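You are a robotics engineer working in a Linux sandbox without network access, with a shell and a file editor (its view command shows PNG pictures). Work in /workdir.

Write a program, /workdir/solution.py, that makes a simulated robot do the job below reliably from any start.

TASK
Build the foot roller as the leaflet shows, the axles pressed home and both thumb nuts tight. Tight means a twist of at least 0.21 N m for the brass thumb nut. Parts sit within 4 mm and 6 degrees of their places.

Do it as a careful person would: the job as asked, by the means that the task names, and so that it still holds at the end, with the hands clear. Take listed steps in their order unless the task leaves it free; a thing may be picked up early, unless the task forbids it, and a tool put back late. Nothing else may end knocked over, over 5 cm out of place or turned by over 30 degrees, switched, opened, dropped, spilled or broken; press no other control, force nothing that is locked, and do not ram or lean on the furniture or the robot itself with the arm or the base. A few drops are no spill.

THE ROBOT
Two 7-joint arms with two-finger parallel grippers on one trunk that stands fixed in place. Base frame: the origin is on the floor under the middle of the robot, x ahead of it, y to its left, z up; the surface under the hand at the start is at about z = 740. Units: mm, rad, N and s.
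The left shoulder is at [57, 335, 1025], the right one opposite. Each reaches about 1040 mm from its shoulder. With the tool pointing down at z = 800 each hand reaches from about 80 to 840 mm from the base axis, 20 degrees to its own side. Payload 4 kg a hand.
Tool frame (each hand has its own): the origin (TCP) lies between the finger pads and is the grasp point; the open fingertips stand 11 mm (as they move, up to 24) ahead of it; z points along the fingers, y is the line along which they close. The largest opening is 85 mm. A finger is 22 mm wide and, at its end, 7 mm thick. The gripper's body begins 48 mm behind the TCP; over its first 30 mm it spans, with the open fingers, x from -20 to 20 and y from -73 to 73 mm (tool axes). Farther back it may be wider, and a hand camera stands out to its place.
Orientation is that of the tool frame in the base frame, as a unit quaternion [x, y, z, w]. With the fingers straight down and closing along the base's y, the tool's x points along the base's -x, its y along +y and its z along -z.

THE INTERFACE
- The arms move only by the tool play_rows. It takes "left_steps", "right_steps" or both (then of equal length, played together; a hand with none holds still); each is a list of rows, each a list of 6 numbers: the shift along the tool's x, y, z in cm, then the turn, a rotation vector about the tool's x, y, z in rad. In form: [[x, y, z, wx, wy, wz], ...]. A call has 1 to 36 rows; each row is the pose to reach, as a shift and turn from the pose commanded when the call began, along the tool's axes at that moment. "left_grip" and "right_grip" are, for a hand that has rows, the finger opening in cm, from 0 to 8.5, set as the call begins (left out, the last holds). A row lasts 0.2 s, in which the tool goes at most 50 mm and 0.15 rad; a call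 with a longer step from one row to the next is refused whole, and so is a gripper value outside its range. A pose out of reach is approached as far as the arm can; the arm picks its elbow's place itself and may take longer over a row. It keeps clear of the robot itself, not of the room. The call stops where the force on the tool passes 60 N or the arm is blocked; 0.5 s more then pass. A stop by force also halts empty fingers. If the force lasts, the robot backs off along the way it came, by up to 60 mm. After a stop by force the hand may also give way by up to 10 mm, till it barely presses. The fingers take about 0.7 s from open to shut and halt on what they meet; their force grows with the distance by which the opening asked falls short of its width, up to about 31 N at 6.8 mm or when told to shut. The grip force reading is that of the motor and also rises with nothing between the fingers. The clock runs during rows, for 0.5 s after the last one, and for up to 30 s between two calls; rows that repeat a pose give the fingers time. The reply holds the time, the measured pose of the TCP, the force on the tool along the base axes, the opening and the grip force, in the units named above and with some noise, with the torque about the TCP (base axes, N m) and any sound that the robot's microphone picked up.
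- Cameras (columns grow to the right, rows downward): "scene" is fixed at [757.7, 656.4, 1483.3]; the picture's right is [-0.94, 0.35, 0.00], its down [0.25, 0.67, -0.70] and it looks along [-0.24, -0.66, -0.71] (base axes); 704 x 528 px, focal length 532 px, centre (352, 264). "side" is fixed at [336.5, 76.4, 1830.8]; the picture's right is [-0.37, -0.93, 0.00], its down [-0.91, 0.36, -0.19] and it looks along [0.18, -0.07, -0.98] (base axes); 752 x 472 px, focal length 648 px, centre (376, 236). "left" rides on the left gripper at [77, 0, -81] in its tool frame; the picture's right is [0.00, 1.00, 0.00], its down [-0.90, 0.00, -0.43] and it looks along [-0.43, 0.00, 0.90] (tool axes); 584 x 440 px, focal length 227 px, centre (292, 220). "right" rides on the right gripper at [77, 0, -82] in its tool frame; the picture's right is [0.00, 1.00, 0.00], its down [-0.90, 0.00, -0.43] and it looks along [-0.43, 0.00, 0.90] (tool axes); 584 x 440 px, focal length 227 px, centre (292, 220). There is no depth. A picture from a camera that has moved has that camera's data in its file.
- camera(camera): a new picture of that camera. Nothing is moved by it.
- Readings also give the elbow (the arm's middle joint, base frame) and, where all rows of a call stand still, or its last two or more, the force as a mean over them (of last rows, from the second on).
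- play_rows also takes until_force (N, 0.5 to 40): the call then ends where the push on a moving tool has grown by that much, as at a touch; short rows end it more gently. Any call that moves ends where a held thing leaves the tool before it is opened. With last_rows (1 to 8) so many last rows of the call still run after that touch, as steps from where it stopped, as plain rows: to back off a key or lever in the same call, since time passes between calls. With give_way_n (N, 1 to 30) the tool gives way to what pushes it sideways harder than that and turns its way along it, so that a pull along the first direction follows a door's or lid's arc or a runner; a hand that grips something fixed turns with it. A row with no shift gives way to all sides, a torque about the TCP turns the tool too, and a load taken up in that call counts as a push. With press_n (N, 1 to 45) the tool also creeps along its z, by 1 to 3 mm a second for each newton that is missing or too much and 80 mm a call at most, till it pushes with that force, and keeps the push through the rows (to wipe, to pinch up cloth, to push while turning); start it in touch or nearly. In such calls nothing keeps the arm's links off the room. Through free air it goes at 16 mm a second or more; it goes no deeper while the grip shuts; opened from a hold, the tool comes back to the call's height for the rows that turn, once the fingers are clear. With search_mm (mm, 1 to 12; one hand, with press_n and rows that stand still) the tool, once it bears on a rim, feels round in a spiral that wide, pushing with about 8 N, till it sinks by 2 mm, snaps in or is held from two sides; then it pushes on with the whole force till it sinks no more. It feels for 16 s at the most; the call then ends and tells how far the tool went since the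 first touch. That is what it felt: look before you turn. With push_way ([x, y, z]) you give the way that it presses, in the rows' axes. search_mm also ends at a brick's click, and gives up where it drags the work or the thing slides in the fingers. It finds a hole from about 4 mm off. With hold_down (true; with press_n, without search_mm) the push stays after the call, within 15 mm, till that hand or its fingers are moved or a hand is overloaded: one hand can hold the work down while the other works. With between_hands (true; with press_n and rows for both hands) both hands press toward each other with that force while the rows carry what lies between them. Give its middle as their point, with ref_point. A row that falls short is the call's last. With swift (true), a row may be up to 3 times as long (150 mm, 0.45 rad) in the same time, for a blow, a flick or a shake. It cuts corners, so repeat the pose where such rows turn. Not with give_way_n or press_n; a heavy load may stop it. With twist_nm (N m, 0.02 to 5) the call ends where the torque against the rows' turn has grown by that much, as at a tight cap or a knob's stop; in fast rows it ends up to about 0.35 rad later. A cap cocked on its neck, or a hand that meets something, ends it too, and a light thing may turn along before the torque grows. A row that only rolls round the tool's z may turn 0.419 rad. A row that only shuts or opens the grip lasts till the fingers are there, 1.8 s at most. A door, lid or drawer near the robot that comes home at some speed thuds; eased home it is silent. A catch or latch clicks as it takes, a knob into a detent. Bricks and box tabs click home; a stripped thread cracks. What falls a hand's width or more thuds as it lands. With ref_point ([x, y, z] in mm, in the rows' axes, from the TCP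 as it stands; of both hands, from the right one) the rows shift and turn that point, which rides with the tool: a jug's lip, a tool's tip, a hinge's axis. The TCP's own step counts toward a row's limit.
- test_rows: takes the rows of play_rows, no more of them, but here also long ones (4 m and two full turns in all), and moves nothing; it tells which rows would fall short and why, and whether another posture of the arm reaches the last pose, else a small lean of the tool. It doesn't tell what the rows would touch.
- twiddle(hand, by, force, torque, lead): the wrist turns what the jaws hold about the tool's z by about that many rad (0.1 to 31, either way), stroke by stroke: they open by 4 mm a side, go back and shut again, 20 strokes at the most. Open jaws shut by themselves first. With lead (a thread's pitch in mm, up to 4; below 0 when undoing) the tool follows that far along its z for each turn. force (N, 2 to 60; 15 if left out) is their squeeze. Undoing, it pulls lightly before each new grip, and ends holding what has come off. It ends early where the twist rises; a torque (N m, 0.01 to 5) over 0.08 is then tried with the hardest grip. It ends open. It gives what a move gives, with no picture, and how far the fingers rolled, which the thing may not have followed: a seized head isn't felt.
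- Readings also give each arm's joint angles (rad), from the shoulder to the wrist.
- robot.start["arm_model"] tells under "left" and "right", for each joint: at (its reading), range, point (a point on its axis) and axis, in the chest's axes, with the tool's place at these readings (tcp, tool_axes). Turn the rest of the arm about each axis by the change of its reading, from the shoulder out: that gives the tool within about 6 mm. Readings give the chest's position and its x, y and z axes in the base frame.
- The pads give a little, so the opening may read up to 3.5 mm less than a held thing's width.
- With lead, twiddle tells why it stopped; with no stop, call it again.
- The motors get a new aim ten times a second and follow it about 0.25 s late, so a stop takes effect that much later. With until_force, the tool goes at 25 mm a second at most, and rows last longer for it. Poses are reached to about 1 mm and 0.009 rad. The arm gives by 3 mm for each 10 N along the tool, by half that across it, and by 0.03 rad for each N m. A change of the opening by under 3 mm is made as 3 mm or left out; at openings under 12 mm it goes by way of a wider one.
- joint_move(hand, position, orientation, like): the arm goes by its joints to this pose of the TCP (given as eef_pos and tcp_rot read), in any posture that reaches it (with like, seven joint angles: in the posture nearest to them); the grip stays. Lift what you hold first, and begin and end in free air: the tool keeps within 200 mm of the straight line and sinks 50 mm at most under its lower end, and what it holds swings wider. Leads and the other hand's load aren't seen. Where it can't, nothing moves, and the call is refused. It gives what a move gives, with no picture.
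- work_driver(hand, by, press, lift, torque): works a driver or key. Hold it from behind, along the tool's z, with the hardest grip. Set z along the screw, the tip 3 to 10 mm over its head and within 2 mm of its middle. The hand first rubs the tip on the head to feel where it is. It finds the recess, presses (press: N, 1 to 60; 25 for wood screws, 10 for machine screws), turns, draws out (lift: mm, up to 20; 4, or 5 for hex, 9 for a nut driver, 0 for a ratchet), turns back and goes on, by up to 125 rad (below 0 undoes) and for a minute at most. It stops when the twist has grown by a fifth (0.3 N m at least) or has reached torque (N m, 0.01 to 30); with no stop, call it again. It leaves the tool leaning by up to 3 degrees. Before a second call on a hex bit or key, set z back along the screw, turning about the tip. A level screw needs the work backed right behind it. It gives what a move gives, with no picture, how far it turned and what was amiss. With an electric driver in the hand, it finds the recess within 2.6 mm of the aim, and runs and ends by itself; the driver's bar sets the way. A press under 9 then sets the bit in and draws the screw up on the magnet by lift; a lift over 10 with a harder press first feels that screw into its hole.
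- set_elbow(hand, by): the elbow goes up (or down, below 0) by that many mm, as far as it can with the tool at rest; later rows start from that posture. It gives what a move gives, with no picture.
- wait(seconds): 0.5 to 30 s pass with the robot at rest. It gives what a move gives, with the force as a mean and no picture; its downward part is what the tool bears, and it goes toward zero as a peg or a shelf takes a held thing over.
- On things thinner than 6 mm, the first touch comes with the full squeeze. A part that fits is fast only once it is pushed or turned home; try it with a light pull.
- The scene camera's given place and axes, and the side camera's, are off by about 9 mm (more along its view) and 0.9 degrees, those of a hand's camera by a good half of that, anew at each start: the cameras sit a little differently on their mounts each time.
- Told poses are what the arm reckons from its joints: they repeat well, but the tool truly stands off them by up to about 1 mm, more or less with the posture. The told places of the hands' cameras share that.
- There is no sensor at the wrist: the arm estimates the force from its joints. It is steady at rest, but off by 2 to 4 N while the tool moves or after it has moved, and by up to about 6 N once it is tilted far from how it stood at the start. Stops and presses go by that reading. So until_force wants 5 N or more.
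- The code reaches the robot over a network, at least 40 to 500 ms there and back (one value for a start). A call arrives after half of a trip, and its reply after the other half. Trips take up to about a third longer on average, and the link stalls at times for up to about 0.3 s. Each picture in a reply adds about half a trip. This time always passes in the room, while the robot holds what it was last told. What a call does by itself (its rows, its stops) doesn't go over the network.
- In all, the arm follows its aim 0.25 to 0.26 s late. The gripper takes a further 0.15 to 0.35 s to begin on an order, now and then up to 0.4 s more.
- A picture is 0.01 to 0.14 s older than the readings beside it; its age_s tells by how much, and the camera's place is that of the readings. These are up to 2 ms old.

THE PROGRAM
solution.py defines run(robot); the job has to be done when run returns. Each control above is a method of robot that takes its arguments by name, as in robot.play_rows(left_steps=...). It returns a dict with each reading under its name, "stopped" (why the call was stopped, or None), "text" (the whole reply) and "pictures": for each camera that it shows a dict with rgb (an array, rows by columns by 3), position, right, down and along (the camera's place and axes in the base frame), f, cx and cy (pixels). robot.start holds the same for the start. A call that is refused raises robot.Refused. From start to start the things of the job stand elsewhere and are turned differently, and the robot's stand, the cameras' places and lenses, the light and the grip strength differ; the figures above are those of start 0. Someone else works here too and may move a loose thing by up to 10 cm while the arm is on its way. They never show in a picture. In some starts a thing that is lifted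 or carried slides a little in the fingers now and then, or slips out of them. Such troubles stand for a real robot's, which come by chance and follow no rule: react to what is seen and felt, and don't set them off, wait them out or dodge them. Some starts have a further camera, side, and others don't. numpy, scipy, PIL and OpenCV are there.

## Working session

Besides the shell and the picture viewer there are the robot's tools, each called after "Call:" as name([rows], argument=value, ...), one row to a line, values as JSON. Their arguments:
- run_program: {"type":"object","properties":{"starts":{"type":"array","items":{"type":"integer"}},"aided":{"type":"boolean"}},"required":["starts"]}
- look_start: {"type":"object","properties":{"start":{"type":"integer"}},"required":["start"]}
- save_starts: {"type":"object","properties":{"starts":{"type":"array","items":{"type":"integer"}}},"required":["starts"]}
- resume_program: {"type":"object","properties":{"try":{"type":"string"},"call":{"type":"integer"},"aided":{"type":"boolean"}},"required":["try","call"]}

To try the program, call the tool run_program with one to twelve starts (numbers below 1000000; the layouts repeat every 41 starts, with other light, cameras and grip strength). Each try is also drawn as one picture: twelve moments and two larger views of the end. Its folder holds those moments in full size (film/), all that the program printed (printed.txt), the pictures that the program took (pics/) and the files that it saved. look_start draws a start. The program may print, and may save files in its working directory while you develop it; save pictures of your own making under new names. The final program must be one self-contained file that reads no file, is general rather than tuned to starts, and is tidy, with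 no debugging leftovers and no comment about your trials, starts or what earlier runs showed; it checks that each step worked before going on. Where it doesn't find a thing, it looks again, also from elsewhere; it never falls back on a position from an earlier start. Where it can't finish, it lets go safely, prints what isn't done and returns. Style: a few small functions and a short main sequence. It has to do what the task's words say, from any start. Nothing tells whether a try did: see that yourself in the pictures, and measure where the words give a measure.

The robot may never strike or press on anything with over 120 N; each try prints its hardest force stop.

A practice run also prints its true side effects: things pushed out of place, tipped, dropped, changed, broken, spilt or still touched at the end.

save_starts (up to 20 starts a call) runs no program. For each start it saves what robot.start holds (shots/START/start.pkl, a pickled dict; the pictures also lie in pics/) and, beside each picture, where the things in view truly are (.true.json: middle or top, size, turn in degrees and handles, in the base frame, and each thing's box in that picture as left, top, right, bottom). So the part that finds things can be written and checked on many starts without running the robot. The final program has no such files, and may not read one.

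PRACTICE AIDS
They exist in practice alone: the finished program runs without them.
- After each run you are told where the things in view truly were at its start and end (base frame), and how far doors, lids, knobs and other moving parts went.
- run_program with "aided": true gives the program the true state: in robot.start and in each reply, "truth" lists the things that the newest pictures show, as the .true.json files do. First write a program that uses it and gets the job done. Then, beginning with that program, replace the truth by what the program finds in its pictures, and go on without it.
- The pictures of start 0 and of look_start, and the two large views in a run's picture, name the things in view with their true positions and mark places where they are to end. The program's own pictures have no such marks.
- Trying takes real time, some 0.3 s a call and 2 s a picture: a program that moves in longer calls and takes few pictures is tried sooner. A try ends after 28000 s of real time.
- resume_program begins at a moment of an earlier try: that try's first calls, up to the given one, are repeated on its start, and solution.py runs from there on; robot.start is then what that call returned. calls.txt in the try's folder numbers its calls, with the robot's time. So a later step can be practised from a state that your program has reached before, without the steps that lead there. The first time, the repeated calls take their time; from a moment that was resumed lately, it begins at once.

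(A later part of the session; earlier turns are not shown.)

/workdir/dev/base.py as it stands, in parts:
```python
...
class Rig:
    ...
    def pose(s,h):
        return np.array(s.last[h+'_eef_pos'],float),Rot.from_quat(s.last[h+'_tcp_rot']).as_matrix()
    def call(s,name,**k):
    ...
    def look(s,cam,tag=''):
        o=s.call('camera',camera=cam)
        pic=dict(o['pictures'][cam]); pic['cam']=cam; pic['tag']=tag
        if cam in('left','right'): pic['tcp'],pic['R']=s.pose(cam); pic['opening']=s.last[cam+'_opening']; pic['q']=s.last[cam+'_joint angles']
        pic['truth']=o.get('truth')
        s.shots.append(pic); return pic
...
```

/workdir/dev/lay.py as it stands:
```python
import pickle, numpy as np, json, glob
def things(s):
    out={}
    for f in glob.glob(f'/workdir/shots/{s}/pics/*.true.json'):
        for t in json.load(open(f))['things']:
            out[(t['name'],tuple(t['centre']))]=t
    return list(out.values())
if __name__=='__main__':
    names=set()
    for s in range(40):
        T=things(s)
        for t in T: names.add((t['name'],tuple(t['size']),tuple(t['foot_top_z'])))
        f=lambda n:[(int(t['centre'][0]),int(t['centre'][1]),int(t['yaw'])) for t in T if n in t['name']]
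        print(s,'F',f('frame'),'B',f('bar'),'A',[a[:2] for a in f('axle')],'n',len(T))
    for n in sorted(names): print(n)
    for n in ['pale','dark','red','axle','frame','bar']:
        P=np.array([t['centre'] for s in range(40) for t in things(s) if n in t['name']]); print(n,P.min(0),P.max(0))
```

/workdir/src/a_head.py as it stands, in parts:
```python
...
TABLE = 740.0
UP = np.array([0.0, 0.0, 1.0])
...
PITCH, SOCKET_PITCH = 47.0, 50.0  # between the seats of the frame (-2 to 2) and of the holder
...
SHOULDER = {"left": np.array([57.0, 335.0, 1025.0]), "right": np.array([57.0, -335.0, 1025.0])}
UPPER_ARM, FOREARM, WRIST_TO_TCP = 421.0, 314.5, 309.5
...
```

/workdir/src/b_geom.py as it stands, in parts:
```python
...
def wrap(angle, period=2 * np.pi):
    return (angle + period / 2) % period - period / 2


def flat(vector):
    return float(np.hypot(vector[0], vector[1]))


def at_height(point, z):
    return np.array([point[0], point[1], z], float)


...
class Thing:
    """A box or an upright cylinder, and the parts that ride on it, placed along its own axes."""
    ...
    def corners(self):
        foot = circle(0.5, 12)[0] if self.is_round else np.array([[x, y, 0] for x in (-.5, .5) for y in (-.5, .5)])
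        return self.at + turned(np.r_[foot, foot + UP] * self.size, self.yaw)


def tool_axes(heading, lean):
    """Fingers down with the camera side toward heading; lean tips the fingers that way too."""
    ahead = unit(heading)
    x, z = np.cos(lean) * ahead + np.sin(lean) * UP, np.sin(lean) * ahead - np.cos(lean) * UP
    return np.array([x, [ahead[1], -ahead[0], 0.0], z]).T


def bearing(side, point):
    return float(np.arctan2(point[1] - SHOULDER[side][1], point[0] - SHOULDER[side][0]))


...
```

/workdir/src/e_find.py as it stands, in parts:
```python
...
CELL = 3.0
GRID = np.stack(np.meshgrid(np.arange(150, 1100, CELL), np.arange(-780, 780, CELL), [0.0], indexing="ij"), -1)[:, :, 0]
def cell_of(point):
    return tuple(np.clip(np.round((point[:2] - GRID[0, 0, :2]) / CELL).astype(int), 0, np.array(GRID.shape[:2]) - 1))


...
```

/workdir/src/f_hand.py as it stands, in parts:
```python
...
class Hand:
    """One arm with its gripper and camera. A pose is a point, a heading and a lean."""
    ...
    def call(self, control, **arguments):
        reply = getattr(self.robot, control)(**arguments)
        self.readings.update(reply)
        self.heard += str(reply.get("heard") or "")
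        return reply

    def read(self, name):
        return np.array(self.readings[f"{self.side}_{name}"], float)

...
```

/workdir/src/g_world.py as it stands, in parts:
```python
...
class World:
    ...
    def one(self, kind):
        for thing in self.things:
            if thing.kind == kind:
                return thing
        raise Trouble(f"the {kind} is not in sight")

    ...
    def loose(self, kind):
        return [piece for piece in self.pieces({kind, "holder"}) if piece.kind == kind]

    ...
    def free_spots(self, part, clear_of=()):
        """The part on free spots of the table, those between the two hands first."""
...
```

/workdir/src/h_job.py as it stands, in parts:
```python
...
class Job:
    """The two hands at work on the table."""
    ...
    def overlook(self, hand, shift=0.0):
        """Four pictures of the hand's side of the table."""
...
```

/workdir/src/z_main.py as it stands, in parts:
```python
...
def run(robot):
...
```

```bash
cd /workdir && cat src/h_job.py src/z_main.py; cat dev/hooks.py dev/mk.sh dev/off.py
```

```text
# ---------------------------------------------------------------- the job

class Job:
    """The two hands at work on the table."""

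    def __init__(self, robot):
        readings = dict(robot.start)
        self.hands, self.world = [Hand(robot, side, readings) for side in SHOULDER], World()

    # ---- getting about and looking

    def travel(self, hand, point, heading, lean, **options):
        """Takes the hand to this pose over everything on the table, with the other hand out of the way."""
        for other in self.hands:
            if other is not hand:
                other.park()
        hand.rise()
        start, end = np.r_[hand.point, hand.heading, hand.lean], np.r_[point, heading, lean]
        body = np.concatenate([pose[:3] + gripper_points(85) @ tool_axes(*pose[3:]).T
                               for pose in np.linspace(start, end, 9)[1:-1]])
        if lifts(body, self.world.pieces({"leaflet"}), [20])[0] > 0:
            middle = (start + end) / 2
            nearer = SHOULDER[hand.side] + 480 * unit(bearing(hand.side, middle))
            hand.move(at_height(nearer, max(start[2], end[2])), *middle[3:], rest=0)
        hand.move(point, heading, lean, **options)
        hand.raise_elbow()

    def overlook(self, hand, shift=0.0):
        """Four pictures of the hand's side of the table."""
        pictures = []
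        for radius, outward, lean in ((330, 0.0, 0.12), (570, 0.0, 0.26), (600, -0.5, 0.26), (430, -0.66, 0.09)):
            self.travel(hand, *hand.stand(radius - 100 * shift, outward - 0.3 * shift, 1045), lean,
                        grip=None if hand.load else 85)
            pictures.append(hand.look())
        return pictures

    def calibrate(self, hand, overview):
        """Finds how the camera truly sits on the hand, from turning it over the nearest board."""
        boards = [thing for thing in self.world.things if thing.kind in ("frame", "bar")]
        if not boards:
            raise Trouble("no board is in sight")
        board = min(boards, key=lambda board: flat(board.at - SHOULDER[hand.side]) + 80 * (board.kind == "frame"))
        outward, pictures = bearing(hand.side, board.at), []
        radius = np.clip(flat(board.at - SHOULDER[hand.side]), 340, 620)
        for turn, lean, back in ((-2.3, 0, 0), (0, 0, 0), (0, 0.4, 80), (2.3, 0, 0)):
            point = at_height(SHOULDER[hand.side] + (radius - back) * unit(outward), 945)
            self.travel(hand, point, outward + turn, lean, rest=2)
            pictures.append(hand.look())
        blockers = [piece for piece in self.world.pieces({"frame", "holder"}) if piece.is_round]
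        for reaches in ((16, 10, 6, 3, 2, 2), (30, 22, 16, 10, 6, 3, 2, 2), (8, 8, 6, 4, 3, 2, 2)):
            hand.mount[:], trial = 0, replace(board)
            fit(trial, overview + pictures, blockers, reaches, hand.mount)
            matched, seen = fit(trial, pictures, blockers, [2])
            if matched > max(150, 0.8 * seen):
                return pictures
        hand.mount[:] = 0
        raise Trouble(f"the {hand.side} camera's pictures do not agree")

    def survey(self, shift=0.0):
        """Looks the whole table over, calibrating the cameras the first time."""
        views = {hand: self.overlook(hand, shift) for hand in sorted(self.hands, key=lambda hand: hand.parked)}
        pictures = sum(views.values(), [])
        self.world.read_large_things(pictures)
        for hand in reversed(views):
            if not hand.mount.any():
                pictures += self.calibrate(hand, views[hand])
        self.world.read_large_things(pictures)
        self.world.read_small_things(pictures)

    def sight(self, picture, part):
        """The loose part, exactly where this picture shows it."""
        if part.kind in BORE:
            found = fit_bore(part, picture)
        else:
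            board = self.world.one("holder") if part.kind == "axle" else part
            found = refit(board, picture, [piece for piece in self.world.pieces() if piece.is_round])
        if not found:
            if part.kind in BORE:
                self.world.forget(part)
                self.world.read_small_things([picture], part.at)
            raise Moved(f"the {part.kind} is not where it was")
        return min(self.world.loose(part.kind), key=lambda other: flat(other.at - part.at))

    def sight_frame(self, hand, picture):
        """Finds the frame's exact place, by its board or by the bar on it."""
        frame = self.world.one("frame")
        board = self.world.seat("bar", 0) if self.world.count("bar") else replace(frame)
        blockers = [piece for piece in self.world.pieces() if piece.top > board.top + 1 and piece.kind != "leaflet"]
        if not refit(board, picture, blockers + ([hand.held] if hand.load else [])):
            raise Trouble("the frame is not where it was")
        frame.at, frame.yaw = at_height(board.at, TABLE), board.yaw

    def sight_load(self, hand, picture):
        """Measures where the part sits in the fingers. Returns how far off the expected place it is."""
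        part, expected = hand.held, hand.held
        if part.kind == "axle":
            return 0.0
        if not (fit_bore(part, picture, 6) if part.kind in BORE else refit(part, picture, [])):
            return np.inf
        hand.load.foot, hand.load.yaw = hand.axes.T @ (part.at - hand.point), part.yaw - hand.heading
        return flat(part.at - expected.at)

    # ---- taking and leaving parts

    def pick(self, hand, part, stance):
        """Comes down in two steps, looking again after each, and grips the part."""
        heading, lean, width = stance.heading, stance.lean, part.size[1]
        offset = tool_axes(heading, lean) @ foot_in_hand(part.kind, lean)
        self.travel(hand, at_height(part.at - offset, TRAVEL + 27), heading, lean, grip=width + 14)
        picture = hand.look()
        self.world.read_small_things([picture], part.at)
        part = self.sight(picture, part)
        if not self.world.stance(hand.side, part, lean, headings=[heading]):
            raise Moved(f"there is no room beside the {part.kind}")
        if part.kind != "axle":
            hand.move(part.at - offset + (part.size[2] - GRIP_HEIGHT[part.kind] + 10) * UP, heading, lean)
            part = self.sight(hand.look(), part)
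        if not part.is_round:
            heading += wrap(part.yaw - heading, np.pi)
        if hand.feel(part.at - offset, heading, lean):
            raise Moved(f"the fingers met something beside the {part.kind}")
        if not width - 6 < hand.grip(0) < width + 3:
            hand.grip(width + 14)
            raise Moved(f"the fingers did not shut on the {part.kind}")
        hand.load = Load(part.kind, hand.axes.T @ (part.at - hand.point) * [1, 0, 1])
        self.world.forget(part)
        hand.load.sound = self.sight_load(hand, hand.look()) < 4
        hand.rise()

    def over(self, hand, place, stance, height):
        """The pose that holds the load at this height over a place."""
        heading = stance.heading
        if not place.is_round:
            heading += wrap(place.yaw - hand.load.yaw - heading, np.pi)
        return at_height(place.at, height) - tool_axes(heading, stance.lean) @ hand.load.foot, heading, stance.lean

    def put_down(self, hand, place, stance):
        self.travel(hand, *self.over(hand, place, stance, TRAVEL), rest=0)
        hand.move(*self.over(hand, place, stance, TABLE + 65), rest=0)
        hand.feel(*self.over(hand, place, stance, TABLE + 12))
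        hand.feel(*self.over(hand, place, stance, TABLE - 12), step=2)
        hand.let_go()
        self.world.things.append(place)
        hand.rise()

    def lower_onto(self, hand, place, stance, rim, bottom):
        """Lowers the load past the rim that it has to enter, feeling round for the way in if it rests on it."""
        hand.move(*self.over(hand, place, stance, rim + 5), step=25)
        touched = hand.feel(*self.over(hand, place, stance, rim - 4), step=2)
        for _ in range(3):
            if touched:
                hand.press(12, search_mm=5)
            here = replace(place, at=hand.held.at)
            touched = hand.feel(*self.over(hand, here, stance, bottom), step=5 if here.at[2] > bottom + 15 else 2)
            if hand.held.at[2] < max(bottom, place.at[2]) + 3 or not touched:
                return
        hand.rise()
        hand.load.sound = False
        raise Trouble(f"the {place.kind} does not go onto its seat")

    def mount(self, hand, seat, stance):
        """Brings the load to its seat on the frame and leaves it there."""
        kind, frame = hand.load.kind, self.world.one("frame")
        place = self.world.seat(kind, seat)
        if kind == "bar":
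            aside = min((frame.place(0, across) for across in (-110, 110)), key=lambda at: flat(at - SHOULDER[hand.side]))
            place = replace(place, at=aside)
        self.travel(hand, *self.over(hand, place, stance, TRAVEL))
        picture = hand.look()
        self.sight_frame(hand, picture)
        shift = self.sight_load(hand, picture)
        if shift > 1.5:
            print('SHIFT', kind, shift)
        place = self.world.seat(kind, seat)
        hand.move(*self.over(hand, place, stance, TRAVEL), rest=0) if flat(hand.held.at - place.at) > 4 else None
        {"axle": self.mount_axle, "bar": self.mount_bar, "nut": self.mount_nut}.get(kind, self.mount_roller)(
            hand, seat, place, stance)
        frame.parts.append(Thing(kind, [seat * PITCH, 0, place.at[2] - TABLE]))
        hand.rise()
        hand.look()

    def mount_axle(self, hand, seat, place, stance):
        hand.heard = ""
        self.lower_onto(hand, place, stance, self.world.one("frame").top, AXLE_FOOT - 2)
        axle = replace(place, at=at_height(hand.held.at, AXLE_FOOT))
        if "snap" not in hand.heard:
            hand.feel(*self.over(hand, axle, stance, AXLE_FOOT - 9), step=1, force=24)
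        hand.let_go()
        if "snap" not in hand.heard:
            edge = np.array([-10.5 * np.sign(stance.lean), 0, fingertip(0)])
            tcp = at_height(axle.at, axle.top) - tool_axes(stance.heading, stance.lean) @ edge
            hand.move(at_height(hand.point, tcp[2] + 8), rest=0)
            hand.move(tcp + 8 * UP, stance.heading, stance.lean, rest=4, grip=0)
            hand.feel(tcp - 5 * UP, step=2)
            hand.press(45, 2.0)
            if "snap" not in hand.heard:
                print("An axle took 45 N without a snap.")

    def mount_roller(self, hand, seat, place, stance):
        rod_top = POST_TOP if abs(seat) == 2 else AXLE_FOOT + SIZE["axle"][2]
        self.lower_onto(hand, place, stance, rod_top, place.at[2] + max(stance.fall, 2))
        hand.let_go()

    def mount_bar(self, hand, seat, place, stance):
        self.lower_onto(hand, place, stance, POST_TOP, BAR_FOOT - 3)
        hand.let_go()

    def mount_nut(self, hand, seat, place, stance):
        self.lower_onto(hand, replace(place, at=at_height(place.at, POST_TOP - 5)), stance, POST_TOP, POST_TOP - 9)
        load, hand.load = hand.load, None
        for _ in range(7):
            reply = hand.call("twiddle", hand=hand.side, by=31, lead=1.0, torque=0.33)
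            if reply["stopped"]:
                break
        print('nut', reply["stopped"], (hand.point + hand.axes @ load.foot)[2] - place.at[2])

    # ---- choosing

    def seatings(self, kind, seats, hands, leans):
        """The best seat and stance there for each hand and lean that has one."""
        best = {}
        for seat, hand, lean in itertools.product(seats, hands, leans):
            place = self.world.seat(kind, seat)
            if kind == "axle":
                place.at[2] -= 9
            stance = self.world.stance(hand.side, place, lean, 72 if kind in ROLLERS else 0)
            if stance and (kind not in ("bar", "nut") or lean == 0):
                if (hand, lean) not in best or stance.cost < best[hand, lean][1].cost:
                    best[hand, lean] = seat, stance
        return best

    def fetch(self, parts, onward):
        """Picks the part that is easiest to bring on."""
        options = []
        for part, hand, lean in itertools.product(parts, self.hands, LEANS):
            direct = (hand, lean) in onward
            bound = 2 * lean ** 2 + (onward[hand, lean][1].cost if direct else 4) + 0.3 * hand.parked
            if (direct or part.kind != "axle") and (part.is_round or lean == 0) and all(bound < o[0] for o in options):
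                stance = self.world.stance(hand.side, part, lean)
                if stance:
                    options.append((bound - 2 * lean ** 2 + stance.cost, hand, part, stance))
        if not options:
            raise Trouble("no such part is within reach" if parts else "no such part is in sight")
        self.pick(*min(options, key=lambda option: option[0])[1:])

    def set_aside(self, hand, onward, clear_of=()):
        """Stands the load on a free spot, from which a hand can take it on."""
        lean = min(LEANS, key=lambda lean: abs(lean - hand.lean))
        for place in self.world.free_spots(hand.held, clear_of):
            stance = self.world.stance(hand.side, place, lean)
            if stance and (not onward or any(self.world.stance(h.side, place, lean) for h, lean in onward)):
                return self.put_down(hand, place, stance)
        raise Trouble(f"there is no free spot for the {hand.load.kind}")

    def advance(self, kind, seats):
        """One stage in the way of a part: into a hand, onto its seat, or to a better spot."""
        hand = next((hand for hand in self.hands if hand.load), None)
        onward = self.seatings(kind, seats, self.hands, LEANS)
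        if not onward:
            raise Trouble(f"no hand has room at the {kind}'s seat")
        if not hand:
            return self.fetch(self.world.loose(kind), onward)
        way = hand, min(LEANS, key=lambda lean: abs(lean - hand.lean))
        if way in onward and (hand.load.sound or kind == "axle"):
            self.mount(hand, *onward[way])
        else:
            self.set_aside(hand, onward)

    def fit_parts(self, kind, seats, each):
        """Fits so many parts of this kind on each of these seats, looking again after any trouble."""
        troubles = 0
        while open_seats := [seat for seat in seats if self.world.count(kind, seat) < each]:
            try:
                self.advance(kind, open_seats)
            except Trouble as trouble:
                troubles += 1
                print(f"Trouble: {trouble}.")
                if troubles > 6:
                    raise
                if not (isinstance(trouble, Moved) and kind in BORE and self.world.loose(kind)):
                    self.survey(troubles % 3 / 2)

    def draw_frame_near(self):
        """Pulls the frame along its length till upright hands reach both studs and its middle."""
        frame, home = self.world.one("frame"), self.world.one("frame").at
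        for shift in sorted(np.arange(-240, 241, 20), key=abs):
            frame.at = home + shift * unit(frame.yaw)
            wanted = [self.seatings(kind, [seat], self.hands, [0.0]) for kind, seat in (("bar", 0), ("nut", -2), ("nut", 2))]
            end = int(2 * np.sign(shift))
            handle = Thing("pale", frame.place(end * PITCH, up=frame.size[2] + SIZE["pale"][2]))
            frame.at = home
            if all(wanted):
                break
        else:
            raise Trouble("the frame is out of reach")
        if not shift:
            return
        lane = Thing("frame", frame.place(shift / 2), frame.yaw, (260 + abs(shift), 64, 18))
        for part in [part for part in self.world.things if part.kind in GRIP_HEIGHT]:
            if lane.distance(np.linspace(part.place(-part.size[0] / 2), part.place(part.size[0] / 2), 12)).min() < part.size[1] / 2 + 15:
                self.fetch([part], {})
                self.set_aside(next(hand for hand in self.hands if hand.load), {}, [lane])
        grip = replace(handle, at=handle.at - shift * unit(frame.yaw))
        ways = [(stance, hand) for hand in self.hands if (stance := self.world.stance(hand.side, grip, 0.0))]
        if not ways:
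            raise Trouble("no hand reaches the frame")
        stance, hand = min(ways, key=lambda way: way[0].cost)
        offset = tool_axes(stance.heading, 0) @ foot_in_hand("pale", 0)
        self.travel(hand, at_height(grip.at - offset, TRAVEL + 27), stance.heading, 0.0, grip=49)
        self.sight_frame(hand, hand.look())
        if hand.feel(at_height(frame.place(end * PITCH), grip.at[2]) - offset) or hand.grip(0) < 29:
            raise Trouble("the fingers did not get hold of the frame")
        start = hand.point
        hand.feel(start + shift * unit(frame.yaw), force=25)
        frame.at = at_height(frame.at + hand.point - start, TABLE)
        hand.let_go()
        hand.rise()
        self.sight_frame(hand, hand.look())


STEPS = (  # the leaflet's steps: kind of part, seats, parts on each seat
    ("axle", (-1, 0, 1), 1), ("pale", (-2, 2), 2), ("dark", (-1, 1), 2), ("red", (0,), 3),
    ("bar", (0,), 1), ("nut", (-2, 2), 1),
)


def run(robot):
    job = Job(robot)
    try:
        for hand in job.hands:
            hand.move(at_height(hand.point, 1060), rest=0)
        job.survey()
        for kind, seats, each in STEPS:
            if kind == "bar":
                job.draw_frame_near()
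            job.fit_parts(kind, seats, each)
        print("The foot roller is built.")
    except Trouble as trouble:
        print(f"Stopped: {trouble}.")
    for hand in job.hands:
        hand.park()

# ======== development hooks (not part of the final program)
import pickle as _pickle, time as _time
_REC=[]; _look=Hand.look; _call=Hand.call; _N=[0]
def _look2(self):
    p=_look(self); s=self.readings['pictures'][self.side]
    import inspect
    _REC.append(dict(shot={k:v for k,v in s.items() if k!='rgb'},side=self.side,mount=self.mount.copy(),tcp=p.tcp,axes=p.axes,opening=p.opening,call=_N[0],
        tag='/'.join(f.function for f in inspect.stack(0)[1:4]),truth=self.readings.get('truth'),clock=self.readings['clock']))
    p.index=len(_REC)-1
    return p
_LOG=[]
def _call2(self,control,**a):
    import inspect
    r=_call(self,control,**a); _N[0]+=1
    if control!='camera':
        s=self.side; ex={k:v for k,v in r.items() if not (k.startswith(('left_','right_','chest','left joints','right joints')) or k in('text','pictures','truth','clock')) and v}
        _LOG.append(f"{_N[0]} t{r.get('clock')} {s[0]} {'/'.join(f.function for f in inspect.stack(0)[1:6] if f.function not in('play','call','move','run','_run','<module>'))} { {k:v for k,v in a.items() if 'steps' not in k and k!='hand'} } p{r.get(s+'_eef_pos')} h{self.heading:.3f} l{self.lean:.3f} F{r.get(s+'_contact_force')} T{r.get(s+'_wrist_torque')} o{r.get(s+'_opening')} g{r.get(s+'_finger_force')} {ex}")
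    else: _LOG.append(f"{_N[0]} look #{len(_REC)}")
    return r
Hand.look=_look2; Hand.call=_call2
_run=run
def run(robot):
    try: _run(robot)
    finally:
        _pickle.dump(_REC,open('rec.pkl','wb')); open('log.txt','w').write('\n'.join(_LOG))
#!/bin/bash
# mk.sh [main file]  -> solution.py with dev hooks
cat /workdir/src/*.py "$@" /workdir/dev/hooks.py > /workdir/solution.py && python3 -m py_compile /workdir/solution.py && echo ok
"""offline helpers: load the sources and a run's pictures"""
import sys,glob,pickle,json,os,re
sys.path.insert(0,'/workdir/dev')
exec(''.join(open(f).read() for f in sorted(glob.glob('/workdir/src/*.py'))),globals())
from lay import things as truth_of
np.set_printoptions(precision=2,suppress=True,linewidth=200)
def load(run,live=False):
    run=glob.glob(f'/workdir/runs/{run}')[0]
    rec=pickle.load(open(run+'/rec.pkl','rb'))
    files=[f for f in sorted(glob.glob(run+'/pics/*.png'),key=lambda f:int(os.path.basename(f).split('_')[0])) if not os.path.basename(f).startswith('000') and ('left' in f or 'right' in f)]
    files=files[len(files)-len(rec):]
    mounts={'left':np.zeros(6),'right':np.zeros(6)}; out=[]
    for i,(r,f) in enumerate(zip(rec,files)):
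        shot=dict(r['shot'],rgb=cv2.imread(f)[:,:,::-1])
        p=Picture(shot,mounts[r['side']],r['tcp'],r['axes'],r['opening']); p.side=r['side']; p.tag=r['tag']; p.truth=r['truth']; p.index=i; p.rec=r; out.append(p)
        if live: mounts[r['side']][:]=r['mount']
    return out,mounts
def bgr(p): return np.ascontiguousarray(p.rgb[:,:,::-1].astype(np.uint8))
def sheet(ims,cols,name='v.jpg'):
    ims=list(ims)
    while len(ims)%cols: ims.append(np.zeros_like(ims[0]))
    cv2.imwrite('/workdir/dev/'+name,np.vstack([np.hstack(ims[i:i+cols]) for i in range(0,len(ims),cols)]),[1,90])
COL={'table':(120,60,0),'grey':(130,130,130),'paper':(255,255,255),'wood':(90,180,255),'red':(0,0,255),'dark':(140,0,140),'brass':(0,255,0)}
def classes(p):
    o=np.zeros(p.rgb.shape,np.uint8)
    for k,c in COL.items(): o[p.mask(k)>0]=c
    o[p.open_view<.5]//=3
    return o
def calibrated(s):
    """survey pictures of run 007 with calibrated mounts (cached)"""
    P,m=load(f'007_start{s}'); f=f'/workdir/dev/cal{s}.pkl'
    if not os.path.exists(f):
        B=find_boards(P[:4]+P[10:14],['frame','bar'])
        for side,o in (('left',0),('right',10)):
            b=min(B,key=lambda b:flat(b.at-SHOULDER[side])); c=Thing(b.kind,b.at,b.yaw)
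            fit_board(c,P[o:o+10],m[side],reaches=(16,10,6,3,2,2))
        pickle.dump(m,open(f,'wb'))
        P,m=load(f'007_start{s}')
    for k,v in pickle.load(open(f,'rb')).items(): m[k][:]=v
    return P
def ray(p,px):
    og,ax=p.camera(); d=ax@np.r_[(np.array(px,float)-p.middle)/p.focal,1]; return og,d/np.linalg.norm(d)
def meet(*rays):
    A=sum(np.eye(3)-np.outer(d,d) for o,d in rays); return np.linalg.solve(A,sum((np.eye(3)-np.outer(d,d))@o for o,d in rays))
```

```bash
cd /workdir && cat dev/lay.py; ls dev runs; nproc; free -g; python3 -c "
import json,glob
f=sorted(glob.glob('shots/0/pics/*scene.true.json')+glob.glob('shots/0/*scene*.true.json'))
print(f); print(open(f[0]).read()[:2500])"
```

```text
import pickle, numpy as np, json, glob
def things(s):
    out={}
    for f in glob.glob(f'/workdir/shots/{s}/pics/*.true.json'):
        for t in json.load(open(f))['things']:
            out[(t['name'],tuple(t['centre']))]=t
    return list(out.values())
if __name__=='__main__':
    names=set()
    for s in range(40):
        T=things(s)
        for t in T: names.add((t['name'],tuple(t['size']),tuple(t['foot_top_z'])))
        f=lambda n:[(int(t['centre'][0]),int(t['centre'][1]),int(t['yaw'])) for t in T if n in t['name']]
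        print(s,'F',f('frame'),'B',f('bar'),'A',[a[:2] for a in f('axle')],'n',len(T))
    for n in sorted(names): print(n)
    for n in ['pale','dark','red','axle','frame','bar']:
        P=np.array([t['centre'] for s in range(40) for t in things(s) if n in t['name']]); print(n,P.min(0),P.max(0))
dev:
ba.py
base.py
cal1.pkl
cal2.pkl
cal29.pkl
cal34.pkl
cal6.pkl
cal9.pkl
col.py
e1.py
e2.py
e3.py
e4.py
e5.py
e6.py
e7.py
e8.py
grid.py
hooks.py
lay.py
leaf.jpg
m_scene_0.jpg
m_scene_1.jpg
m_scene_2.jpg
m_scene_3.jpg
m_side_0.jpg
m_side_1.jpg
m_side_2.jpg
m_side_3.jpg
maps.py
maps0.jpg
maps1.jpg
mk.sh
mont.py
off.py
show.py
src_v0
t1.py
t2.py
t3.py
t4.py
t5.py
t6.py
v.jpg
v2.jpg

runs:
003_start0
004_start0
005_start36
006_start0
006_start10
006_start13
006_start3
006_start34
006_start6
007_start1
007_start2
007_start29
007_start34
007_start6
007_start9
008_start0
009_start0
010_start0
011_start0
2
               total        used        free      shared  buff/cache   available
Mem:               3           0           3           0           0           3
Swap:              0           0           0
['shots/0/pics/000_scene.true.json']
{"time_s": 0.0, "things": [{"name": "foot roller frame", "centre": [487.0, 1.0, 817.0], "size": [260.0, 64.0, 155.0], "yaw": -107.0, "tilt": 0, "foot_top_z": [740.0, 895.0], "box": [345, 189, 386, 335]}, {"name": "wooden side bar", "centre": [363.0, -111.0, 748.0], "size": [260.0, 52.0, 16.0], "yaw": 81.0, "tilt": 0, "foot_top_z": [740.0, 756.0], "box": [373, 189, 428, 276]}, {"name": "pale ribbed roller", "centre": [609.0, 52.0, 767.0], "size": [35.0, 33.0, 54.0], "yaw": -127.0, "tilt": 0, "foot_top_z": [740.0, 794.0], "box": [300, 291, 321, 324]}, {"name": "pale ribbed roller", "centre": [502.0, 328.0, 767.0], "size": [35.0, 33.0, 54.0], "yaw":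 54.0, "tilt": 0, "foot_top_z": [740.0, 794.0], "box": [418, 399, 445, 437]}, {"name": "pale ribbed roller", "centre": [673.0, 326.0, 767.0], "size": [35.0, 33.0, 54.0], "yaw": 53.0, "tilt": 0, "foot_top_z": [740.0, 794.0], "box": [311, 434, 337, 474]}, {"name": "pale ribbed roller", "centre": [609.0, 229.0, 767.0], "size": [35.0, 33.0, 54.0], "yaw": -156.0, "tilt": 0, "foot_top_z": [740.0, 794.0], "box": [331, 368, 354, 405]}, {"name": "dark knobbed roller", "centre": [466.0, 186.0, 767.0], "size": [35.0, 33.0, 54.0], "yaw": 87.0, "tilt": 0, "foot_top_z": [740.0, 794.0], "box": [402, 324, 425, 359]}, {"name": "dark knobbed roller", "centre": [513.0, 254.0, 767.0], "size": [35.0, 33.0, 54.0], "yaw": -154.0, "tilt": 0, "foot_top_z": [740.0, 794.0], "box": [393, 364, 417, 399]}, {"name": "dark knobbed roller", "centre": [701.0, 84.0, 767.0], "size": [35.0, 33.0, 54.0], "yaw": -153.0, "tilt": 0, "foot_top_z": [740.0, 794.0], "box": [254, 318, 277, 351]}, {"name": "dark knobbed roller", "centre": [603.0, 145.0, 767.0], "size": [35.0, 33.0, 54.0], "yaw": 145.0, "tilt": 0, "foot_top_z": [740.0, 794.0], "box": [319, 328, 341, 363]}, {"name": "red fluted roller", "centre": [569.0, -152.0, 758.0], "size": [35.0, 33.0, 36.0], "yaw": -162.0, "tilt": 0, "foot_top_z": [740.0, 776.0], "box": [292, 225, 310, 248]}, {"name": "red fluted roller", "centre": [348.0, -344.0, 758.0], "size": [35.0, 33.0, 36.0], "yaw": -153.0, "tilt": 0, "foot_top_z": [740.0, 776.0], "box": [359, 157, 374, 176]}, {"name": "red fluted roller", "centre": [411.0, -243.0, 758.0], "size": [35.0, 33.0, 36.0], "yaw": -20.0, "tilt": 0, "foot_top_z": [740.0, 776.0], "box": [348, 185, 364, 206]}, {"name": "steel axle", "centre": [591.0, -322.0, 812.0], "size": [10.0, 10.0, 133.0], "yaw": 172.0, "tilt": 0, "foot_top_z":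 [746.0, 879.0], "box": [263, 146, 273, 189]}
```

```bash
cd /workdir && ls runs/011*; head -c 3000 runs/011*/log.txt; echo; tail -n 12 runs/010*/log.txt | cut -c1-400
```

```text
calls.txt
film
film.png
log.txt
pics
printed.txt
rec.pkl
solution.py
1 t489.3 r  {'right_grip': 5.0} p[578.2, -13.3, 960.0] h1.281 l-0.015 F[2.5, -0.8, 1.4] T[-0.27, 0.52, 0.13] o49.9 g0.0 {}
2 t492.4 r  {} p[581.2, -14.2, 800.2] h1.270 l0.003 F[0.2, 0.0, 0.0] T[-0.05, 0.15, -0.09] o49.9 g0.1 {}
3 t494.6 r grip {'right_grip': 0.0} p[581.3, -14.1, 800.5] h1.270 l0.003 F[0.3, -0.3, -0.2] T[-0.02, 0.16, -0.08] o35.1 g30.4 {}
4 t496.6 r  {} p[579.9, -14.4, 970.2] h1.270 l0.003 F[1.8, -0.5, 0.8] T[-0.09, 0.41, 0.04] o35.1 g31.0 {}
5 t498.7 r  {} p[460.7, -89.3, 959.4] h1.270 l0.000 F[1.6, 0.3, -0.9] T[0.0, 0.46, -0.02] o35.1 g30.5 {}
6 t503.2 r  {'until_force': 8} p[461.1, -88.4, 873.8] h1.270 l0.000 F[1.5, -0.4, 0.8] T[-0.15, 0.18, 0.18] o35.1 g30.5 {}
7 t504.7 r grip {'right_grip': 4.6} p[461.0, -88.5, 874.0] h1.270 l0.000 F[1.5, -0.4, 1.1] T[-0.16, 0.18, 0.19] o46.0 g0.1 {}
8 t505.9 r  {} p[460.3, -89.0, 940.8] h1.280 l0.002 F[0.9, -0.1, -0.7] T[-0.02, 0.5, 0.12] o46.0 g0.0 {}
9 t507.8 r  {} p[489.3, 1.2, 949.5] h1.270 l-0.001 F[-0.4, 0.0, 1.1] T[-0.18, 0.0, 0.0] o46.0 g0.0 {}
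10 look #0
11 t510.2 r  {'right_grip': 6.6} p[363.4, -112.4, 939.7] h1.418 l0.003 F[0.2, 0.4, 1.0] T[-0.19, 0.24, 0.0] o66.0 g0.1 {}
12 t512.1 r  {} p[363.1, -111.6, 849.8] h1.418 l-0.000 F[0.8, -0.8, 2.6] T[0.05, 0.31, 0.22] o66.0 g0.1 {}
13 look #1
14 t515.0 r  {} p[362.5, -112.1, 764.1] h1.418 l0.001 F[1.7, 0.9, -0.5] T[-0.24, 0.29, 0.07] o66.0 g0.0 {}
15 t517.2 r grip {'right_grip': 0.0} p[363.0, -112.5, 764.3] h1.418 l-0.003 F[0.7, -0.3, 2.8] T[-0.22, 0.18, -0.06] o52.0 g30.8 {}
16 t519.0 r  {} p[362.7, -111.4, 945.1] h1.424 l-0.006 F[2.1, -0.4, -1.4] T[0.04, 0.39, -0.02] o52.0 g30.8 {}
17 t521.0 r  {} p[488.6, 1.1, 945.4] h1.273 l0.002 F[-0.5, 0.1, 0.0] T[-0.22, -0.06, 0.12] o52.0 g30.7 {}
18 t522.5 r  {} p[488.6, 0.3, 925.4] h1.273 l0.002 F[2.4, -1.4, -0.8] T[0.0, 0.26, 0.05] o52.0 g30.6 {}
19 look #2
20 t524.6 r  {} p[488.1, 0.5, 921.8] h1.273 l0.002 F[1.3, -1.1, -1.1] T[0.02, 0.16, 0.11] o52.0 g30.7 {}
21 look #3
22 t526.6 r  {} p[488.0, -0.1, 922.5] h1.273 l0.002 F[1.4, 0.5, -0.9] T[-0.17, 0.34, 0.11] o52.0 g30.6 {}
23 t531.4 r  {'until_force': 8} p[487.9, -0.5, 903.6] h1.273 l0.002 F[0.0, 0.6, 1.9] T[-0.32, -0.02, 0.21] o52.0 g30.8 {}
24 t536.0 r  {'until_force': 8} p[488.2, -0.2, 891.7] h1.273 l-0.001 F[2.2, -1.0, 2.4] T[0.04, 0.41, 0.06] o52.0 g31.3 {'stopped': "stopped in row 18 (right hand): the force on the tool changed by as much as was asked; the commanded pose now lies on the row's line, as far along as the tool got", 'stopped in row 18 (right hand)': "the force on the tool changed by as much as was asked; the commanded pose now lies on the row's line, as far along as the tool got"}
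25 look #4
26 t539.1 r _run_code {'press_n': 10} p[488.1, -0.3, 891.7] h1.273 l-0.002 F[1.9, -0.6, 9.9] T[-0.08, 0.42, 0.05] o52.0 g30.8 {}
27 t541.5 r grip {'right_grip': 6.4} p[488.0, -0.4, 891.7] h1.273 l-0.002 F[2.2, -0.3, 1.9] T[-0.01, 0.4, 0.07] o64.7 g0.0 {}
28 t542.9 r  {} p[487.7, -0.8, 954.8] h1.273 l0.000 F[0.8, 0.0, 2.4] T[-0.19, 0.22
28 t540.8 r  {} p[678.3, -276.3, 799.7] h0.100 l0.008 F[0.6, -0.7, -0.8] T[-0.04, 0.16, 0.03] o44.7 g0.0 {}
29 look #5
30 t543.5 r  {} p[678.5, -276.7, 766.4] h0.090 l0.000 F[0.0, -0.7, 1.7] T[-0.14, 0.1, 0.12] o44.7 g0.0 {}
31 t545.6 r grip {'right_grip': 0.0} p[678.5, -276.6, 766.5] h0.090 l0.000 F[-0.3, 0.1, 2.3] T[-0.24, 0.04, 0.16] o26.8 g31.3 {}
32 t547.5 r  {} p[678.3, -275.8, 940.3] h0.090 l-0.006 F[1.5, -0.8, -0.6] T[-0.11, 0.4, 0.01] o26.8 g31.0 {}
33 t550.7 r  {} p[436.8, -85.3, 939.2] h0.590 l0.001 F[1.2, -1.2, -0.6] T[0.23, 0.36, 0.0] o26.8 g30.5 {}
34 t552.3 r  {} p[436.4, -83.5, 926.6] h0.582 l-0.003 F[1.6, -1.0, 0.6] T[0.05, 0.43, 0.05] o26.8 g30.9 {}
35 look #6
36 t558.8 r  {'until_force': 6} p[436.9, -83.5, 905.8] h0.582 l0.004 F[1.1, 0.1, -1.6] T[-0.05, 0.31, 0.17] o26.8 g30.4 {}
37 look #7
38 t584.5 r _run_code/_run_module_as_main {'by': 31, 'lead': 1.0, 'torque': 0.3} p[436.5, -83.0, 902.1] h0.066 l0.006 F[2.9, -2.2, -0.2] T[0.12, 0.61, 0.22] o0.0 g18.5 {'stopped': 'the grip shut on nothing', 'heard': 'thud', 'fingers rolled': 3.665, 'strokes': 2}
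39 look #8
```

```bash
cd /workdir && python3 - <<'E'
import sys; sys.path.insert(0,'dev')
from lay import *
for t in things(0)[-9:]: print({k:v for k,v in t.items() if k!='box'})
E
cat > dev/mock.py <<'E'
"""kinematic mock: checks the planner over the true layouts"""
import sys; sys.path.insert(0,'/workdir/dev')
from off import *
import off, time, io, contextlib
KIND={'foot roller frame':'frame','wooden side bar':'bar','pale ribbed roller':'pale','dark knobbed roller':'dark','red fluted roller':'red','brass thumb nut':'nut'}
class Refused(Exception): pass
class Robot:
    Refused=Refused
    def __init__(s):
        s.p={'left':np.array([415.,196,1085]),'right':np.array([415.,-200,1085])}
        s.R={k:tool_axes(np.pi,0) for k in s.p}; s.h={'left':-np.pi,'right':np.pi}; s.o={k:85. for k in s.p}; s.t=0; s.n=0; s.job=None; s.log=[]
        s.start=s.reply()
    def reply(s,**k):
        r=dict(stopped=None,clock=s.t,**k)
        for d in s.p:
            r[d+'_eef_pos']=s.p[d].copy(); r[d+'_tcp_rot']=Rotation.from_matrix(s.R[d]).as_quat(); r[d+'_opening']=s.o[d]
            r[d+'_joint angles']=[0]*6+[(s.h[d]-bearing(d,s.p[d]))*(-1 if d=='left' else 1)]; r[d+'_elbow']=SHOULDER[d]+UP*400
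            r[d+'_contact_force']=np.zeros(3)
        return r
    def play_rows(s,**k):
        d='left' if 'left_steps' in k else 'right'; rows=np.array(k[d+'_steps']); assert len(rows)<=36,len(rows)
        p0,R0=s.p[d].copy(),s.R[d].copy(); s.n+=1; s.t+=1.0
        hand=[h for h in s.job.hands if h.side==d][0]
        if d+'_grip' in k:
            g=k[d+'_grip']*10; assert 0<=g<=85
            s.o[d]=g if g else s.width
        for r in rows:
            p=p0+R0@r[:3]*10; R=R0@Rotation.from_rotvec(r[3:]).as_matrix()
            step=np.linalg.norm(p-s.p[d]); assert step<=50,step
            assert Rotation.from_matrix(s.R[d].T@R).magnitude()<=0.15
            s.h[d]+=wrap(np.arctan2(R[0,1],-R[1,1])-s.h[d]); s.p[d],s.R[d]=p,R; s.t+=max(.2,step/25*('until_force' in k))
            lean=np.arctan2(R[2,0],-R[2,2]); w=p-WRIST_TO_TCP*R[:,2]
            if np.linalg.norm(w-SHOULDER[d])>UPPER_ARM+FOREARM-3: s.log.append(f'far{d[0]}{p.round()}')
            if abs(s.h[d]-bearing(d,p))>2.95 and s.n>8: s.log.append(f'roll{d[0]}{s.h[d]-bearing(d,p):.2f}')
        return s.reply(heard='snap' if k.get('until_force')==24 else None)
    def camera(s,camera): s.t+=.6; return s.reply()
    def twiddle(s,**k): s.t+=150; r=s.reply(); r['stopped']='the twist at the wrist rose to the torque asked for'; return r
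    def set_elbow(s,**k): return s.reply()
def world_of(w,n):
    T=truth_of(n); w.things=[]
    for t in T:
        at=np.r_[t['centre'][:2],TABLE]; k=KIND.get(t['name'])
        if k: w.things.append(Thing(k,at,np.radians(t['yaw']) if k in('frame','bar') else 0))
    ax=np.array([t['centre'] for t in T if 'axle' in t['name']]); c=ax.mean(0); d=max(ax-c,key=flat)
    w.things.append(Thing('holder',at_height(c,TABLE),np.arctan2(d[1],d[0]),parts=[Thing(kind,[seat*SOCKET_PITCH,0,up]) for seat in(-1,0,1) for kind,up in(('socket',0),('axle',6))]))
    w.one('frame').parts=[Thing('post',[s*PITCH,0,0]) for s in(-2,2)]
    pts=np.concatenate([t.corners() for t in w.things]); top=np.zeros(GRID.shape[:2],np.uint8)
    cv2.fillConvexPoly(top,cv2.convexHull(np.array([cell_of(p)[::-1] for p in pts],np.int32)),1); top=cv2.dilate(top,np.ones((30,30),np.uint8))
    w.inside=CELL*(cv2.distanceTransform(top,cv2.DIST_L2,5)-cv2.distanceTransform(1-top,cv2.DIST_L2,5))
    while len(w.loose('nut'))<2: w.things.append(w.free_spots(Thing('nut',[0,0,TABLE]))[7*len(w.loose('nut'))+n]); 
def trial(n):
    rb=Robot(); init=Job.__init__; ev=[]
    class J(Job):
        def __init__(s,r): super().__init__(r); rb.job=s
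        def survey(s,*a):
            if s.world.inside is None:
                for h in s.hands: s.overlook(h)
                world_of(s.world,n); s.world.read_small_things=lambda *a,**k:None
            else: ev.append('SURVEY')
        def sight(s,p,part): rb.width=part.size[1]; return part
        def sight_frame(s,h,p): rb.width=35
        def sight_load(s,h,p): return 0.
        def pick(s,h,part,st): ev.append(f'{h.side[0]}{part.kind[0]}'+(f'~{st.lean}' if st.lean else '')); super().pick(h,part,st)
        def put_down(s,*a): ev.append('DOWN'); super().put_down(*a)
        def mount(s,h,seat,st): ev[-1]+=(f'v{st.fall:.0f}' if st.fall else '')+(f'!{st.cost:.1f}' if st.cost>1 else ''); super().mount(h,seat,st)
        def draw_frame_near(s):
            a=s.world.one('frame').at.copy(); super().draw_frame_near(); d=flat(s.world.one('frame').at-a)
            if d: ev.append(f'DRAG{d:.0f}')
    G=run.__globals__; old=G['Job']; G['Job']=J; look=Hand.look; Hand.look=lambda s:s.call('camera',camera=s.side) and None
    t=time.time(); out=io.StringIO()
    try:
        with contextlib.redirect_stdout(out): run(rb)
    finally: G['Job']=old; Hand.look=look
    lines=[l for l in out.getvalue().split('\n') if l and not l.startswith('nut')]
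    print(n,f'cpu{time.time()-t:.0f} sim{rb.t:.0f} n{rb.n}',' '.join(ev),list(dict.fromkeys(lines)),rb.log[:3],flush=True)
if __name__=='__main__':
    for n in map(int,sys.argv[1:]) if sys.argv[1:] else range(40): trial(n)
E
python3 dev/mock.py 0 1 36
```

```text
{'name': 'dark knobbed roller', 'centre': [513.0, 254.0, 767.0], 'size': [35.0, 33.0, 54.0], 'yaw': -154.0, 'tilt': 0, 'foot_top_z': [740.0, 794.0]}
{'name': 'dark knobbed roller', 'centre': [701.0, 84.0, 767.0], 'size': [35.0, 33.0, 54.0], 'yaw': -153.0, 'tilt': 0, 'foot_top_z': [740.0, 794.0]}
{'name': 'dark knobbed roller', 'centre': [603.0, 145.0, 767.0], 'size': [35.0, 33.0, 54.0], 'yaw': 145.0, 'tilt': 0, 'foot_top_z': [740.0, 794.0]}
{'name': 'red fluted roller', 'centre': [569.0, -152.0, 758.0], 'size': [35.0, 33.0, 36.0], 'yaw': -162.0, 'tilt': 0, 'foot_top_z': [740.0, 776.0]}
{'name': 'red fluted roller', 'centre': [348.0, -344.0, 758.0], 'size': [35.0, 33.0, 36.0], 'yaw': -153.0, 'tilt': 0, 'foot_top_z': [740.0, 776.0]}
{'name': 'red fluted roller', 'centre': [411.0, -243.0, 758.0], 'size': [35.0, 33.0, 36.0], 'yaw': -20.0, 'tilt': 0, 'foot_top_z': [740.0, 776.0]}
{'name': 'steel axle', 'centre': [591.0, -322.0, 812.0], 'size': [10.0, 10.0, 133.0], 'yaw': 172.0, 'tilt': 0, 'foot_top_z': [746.0, 879.0]}
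{'name': 'steel axle', 'centre': [585.0, -372.0, 812.0], 'size': [10.0, 10.0, 133.0], 'yaw': 172.0, 'tilt': 0, 'foot_top_z': [746.0, 879.0]}
{'name': 'steel axle', 'centre': [578.0, -421.0, 812.0], 'size': [10.0, 10.0, 133.0], 'yaw': 172.0, 'tilt': 0, 'foot_top_z': [746.0, 879.0]}
0 cpu6 sim828 n214 ra ra ra rpv35 lp lpv35 lp ldv19 ld ldv19 ld~0.15 lr~0.15v39 rrv1 rr~0.15 rb rn rn~0.45 DOWN rn ['The foot roller is built.'] []
1 cpu2 sim806 n208 la~0.3 la~0.45 la~0.75!2.2 lpv35 lp lp~0.45v32 lp~0.45 ldv19 ld ld~0.3v25 ld~0.3 lr~0.15v39 lr~0.15v3 lr~0.15 DRAG120 lb ln ln ['The foot roller is built.'] []
36 cpu3 sim836 n220 ra~0.3 ra~0.3 ra~0.45 lpv35 lp lp~0.45v57 lp~0.45v3 ld~0.15v39 ld~0.15 ld~0.45v30 ld~0.45 rr~0.3v59 rr~0.3v23 rr~0.3 rb DOWN DRAG160 rb rn rn ['The foot roller is built.'] []
```

```bash
cd /workdir && (python3 dev/mock.py $(seq 2 20) > /tmp/m1.txt 2>&1 & python3 dev/mock.py $(seq 21 39) > /tmp/m2.txt 2>&1; wait); cat /tmp/m1.txt /tmp/m2.txt | sed "s/\['The foot roller is built.'\]/OK/"
```

```text
2 cpu3 sim803 n207 ra ra ra~0.15 rpv35 rp rp~0.3v35 rp~0.45 rdv19 rd~0.45 rd~0.45v30 rd~0.6v11 rrv37 rrv1 rr DRAG60 rb rn rn OK []
3 cpu7 sim616 n192 ra~0.15 ra~0.15 ra~0.15 rp~0.15v35 lp lpv35 lp ldv19 ld ldv19 ld lrv37 lr~0.15v3 lr~0.3 lb ln SURVEY SURVEY SURVEY SURVEY SURVEY SURVEY ['Trouble: no such part is within reach.', 'Stopped: no such part is within reach.'] []
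4 cpu5 sim835 n216 ra ra ra lpv35 lp lp~0.15v35 lp~0.15 ldv19 ld ld~0.15v21 ld~0.15 lrv37 rrv1 rr rb rn ln~0.75 DOWN rn OK []
5 cpu5 sim796 n204 ra ra ra rpv35 rp~0.15 lp~0.15v35 lp~0.15 ldv19 ld ld~0.15v21 ld~0.3 rrv37 rrv1 rr rb rn ln OK []
6 cpu2 sim206 n82 ra~0.15 ra~0.3 ra~0.3 rpv35 lp lpv35 SURVEY SURVEY SURVEY SURVEY SURVEY SURVEY ['Trouble: no such part is within reach.', 'Stopped: no such part is within reach.'] []
7 cpu6 sim833 n217 ra ra ra lpv35 lp lp~0.15v35 lp~0.15 ldv19 ld rd~0.15v21 ld~0.3 lrv37 rrv1 rr rb rn rn~0.6 DOWN rn OK []
8 cpu5 sim807 n204 ra ra ra lpv35 lp lpv35 lp ldv19 ld ldv19 rd rrv37 rr~0.15v3 rr rb rn ln OK []
9 cpu3 sim798 n201 ra ra ra rpv35 rp rp~0.45v32 rp~0.6 rdv19 rd~0.15 rd~0.15v21 rd~0.6v2 rrv37 rr~0.15v3 rr~0.15 rb rn rn OK []
10 cpu4 sim796 n203 ra ra ra rpv35 rp~0.15 rp~0.3v35 rp~0.45 rdv19 rd~0.15 ld~0.15v39 ld~0.15 rrv37 rrv1 rr~0.15 rb rn rn OK []
11 cpu4 sim425 n171 ra ra ra rpv35 rp lpv35 lp ldv19 ld ldv19 ld rrv37 rrv1 rr SURVEY SURVEY SURVEY SURVEY SURVEY SURVEY ['Trouble: no such part is within reach.', 'Stopped: no such part is within reach.'] []
12 cpu5 sim865 n226 ra ra~0.15 ra~0.3 lpv35 lp lpv35 lp ldv19 ld ldv19 ld~0.15 rrv37 rrv1 rr rb rn~0.45 DOWN rn rn~0.6 DOWN ln OK []
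13 cpu4 sim854 n225 ra ra ra rp~0.15v35 rp~0.3v0 lp~0.45v57 lp~0.45v3 rdv19 rd rd~0.3v25 rd~0.45 rrv37 rrv1 rr~0.15 rb rn~0.15 DOWN rn rn~0.45 DOWN rn OK []
14 cpu6 sim840 n216 ra ra ra lpv35 lp lpv35 lp~0.15 ldv19 ld ldv19 ld~0.15 rrv37 rr~0.15v3 rr~0.15 rb ln rn~0.45 DOWN rn OK []
15 cpu4 sim318 n126 ra ra ra rpv35 lp lpv35 lp ldv19 ld ldv19 SURVEY SURVEY SURVEY SURVEY SURVEY SURVEY ['Trouble: no such part is within reach.', 'Stopped: no such part is within reach.'] []
16 cpu4 sim834 n214 ra~0.3 ra~0.45 ra~0.6!1.7 lpv35 lp lpv35 lp~0.15 ldv19 ld ldv19 ld lrv37 lrv1 lr~0.3 lb ln ln~0.15 DOWN ln OK []
17 cpu5 sim857 n228 ra ra ra rpv35 rp rpv35 lp~0.15 rdv19 rd rd~0.15v21 rd~0.3 rrv37 rrv1 rr~0.15 rb rn~0.15 DOWN rn ln~0.45 DOWN rn OK []
18 cpu5 sim826 n216 ra~0.15 ra~0.15 ra~0.15 rp~0.15v35 lp lp~0.15v35 lp~0.15 ldv19 ld ldv19 ld lrv37 lr~0.15v3 rr rb ln ln~0.45 DOWN rn OK []
19 cpu5 sim798 n204 ra ra ra rp~0.15v35 lp lpv35 lp~0.15 ldv19 ld ldv19 ld lrv37 rrv1 rr~0.3 rb rn ln OK []
20 cpu5 sim798 n204 ra ra ra rp~0.15v35 lp lpv35 lp ldv19 ld ldv19 ld lr~0.15v39 lr~0.15v3 rr lb ln ln OK []
21 cpu5 sim799 n204 ra ra ra rpv35 lp lpv35 lp~0.3 ldv19 ld ld~0.15v37 ld~0.3 rrv37 rrv1 rr rb ln ln OK []
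22 cpu4 sim804 n203 ra ra ra lpv35 lp lp~0.45v32 lp~0.45 ldv19 ld ld~0.3v25 ld~0.3 rrv37 rr~0.15v3 rr~0.45 rb rn rn OK []
23 cpu3 sim207 n82 ra ra ra rpv35 rp~0.15 lp~0.15v35 SURVEY SURVEY SURVEY SURVEY SURVEY SURVEY ['Trouble: no such part is within reach.', 'Stopped: no such part is within reach.'] []
24 cpu4 sim801 n209 ra ra ra~0.15 rpv35 rp~0.15 rp~0.3v35 rp~0.45 rd~0.15v21 rd~0.15 ld~0.15v39 ld~0.15 lr~0.15v39 rrv1 rr DRAG20 rb rn rn OK []
25 cpu6 sim653 n204 ra ra ra rp~0.15v35 lp lp~0.3v36 lp~0.45 ldv19 ld ld~0.3v25 rd~0.3 rrv37 rrv1 rr~0.15 rb rn~0.6 DOWN rn SURVEY SURVEY SURVEY SURVEY SURVEY SURVEY ['Trouble: no such part is within reach.', 'Stopped: no such part is within reach.'] []
26 cpu5 sim803 n205 ra ra ra lpv35 lp lpv35 lp ldv19 ld ldv19 ld rrv37 rrv1 rr rb ln rn OK []
27 cpu4 sim825 n212 ra ra ra rpv35 rp~0.15 rp~0.3v36 rp~0.45 rdv19 rd~0.15 rd~0.45v30 rd~0.6 rrv37 rr~0.15v3 rr~0.15 rb rn rn~0.15 DOWN rn OK []
28 cpu3 sim829 n216 ra ra ra rpv35 lp~0.3 lp~0.75v67!1.6 lp~0.75v13!1.2 rdv19 rd rd~0.45v68 ld DOWN rd rrv37 rrv1 rr rb rn rn OK []
29 cpu3 sim812 n209 ra~0.3 ra~0.45 la~0.45 lpv35 lp lp~0.45v32 lp~0.45 ldv19 ld ld~0.3v25 ld~0.3 lr~0.15v39 lr~0.15v3 lr~0.15 DRAG120 lb ln rn OK []
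30 cpu3 sim850 n229 ra ra~0.15 ra~0.3 rpv35 rp rp~0.3v35 rp~0.45 rdv19 rd~0.3 rd~0.45v30 rd~0.6 rrv37 rrv1 rr rn DOWN DRAG80 rb rn rn~0.15 DOWN rn OK []
31 cpu3 sim837 n221 la~0.3 la~0.45 la~0.45 lpv35 lp lp~0.3v35 lp~0.3v0 ldv19 ld ld~0.15v21 ld~0.15 lr~0.15v39 lr~0.45v26 rr~0.45 DRAG80 lb ln ln~0.15 DOWN ln OK []
Traceback (most recent call last):
  File "/workdir/dev/mock.py", line 77, in <module>
    for n in map(int,sys.argv[1:]) if sys.argv[1:] else range(40): trial(n)
                                                                   ~~~~~^^^
  File "/workdir/dev/mock.py", line 72, in trial
    with contextlib.redirect_stdout(out): run(rb)
                                          ~~~^^^^
  File "<string>", line 1038, in run
  File "/workdir/dev/mock.py", line 58, in survey
    world_of(s.world,n); s.world.read_small_things=lambda *a,**k:None
    ~~~~~~~~^^^^^^^^^^^
  File "/workdir/dev/mock.py", line 50, in world_of
    while len(w.loose('nut'))<2: w.things.append(w.free_spots(Thing('nut',[0,0,TABLE]))[7*len(w.loose('nut'))+n]);
                                                 ~~~~~~~~~~~~~~~~~~~~~~~~~~~~~~~~~~~~~~^^^^^^^^^^^^^^^^^^^^^^^^^
IndexError: list index out of range
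```

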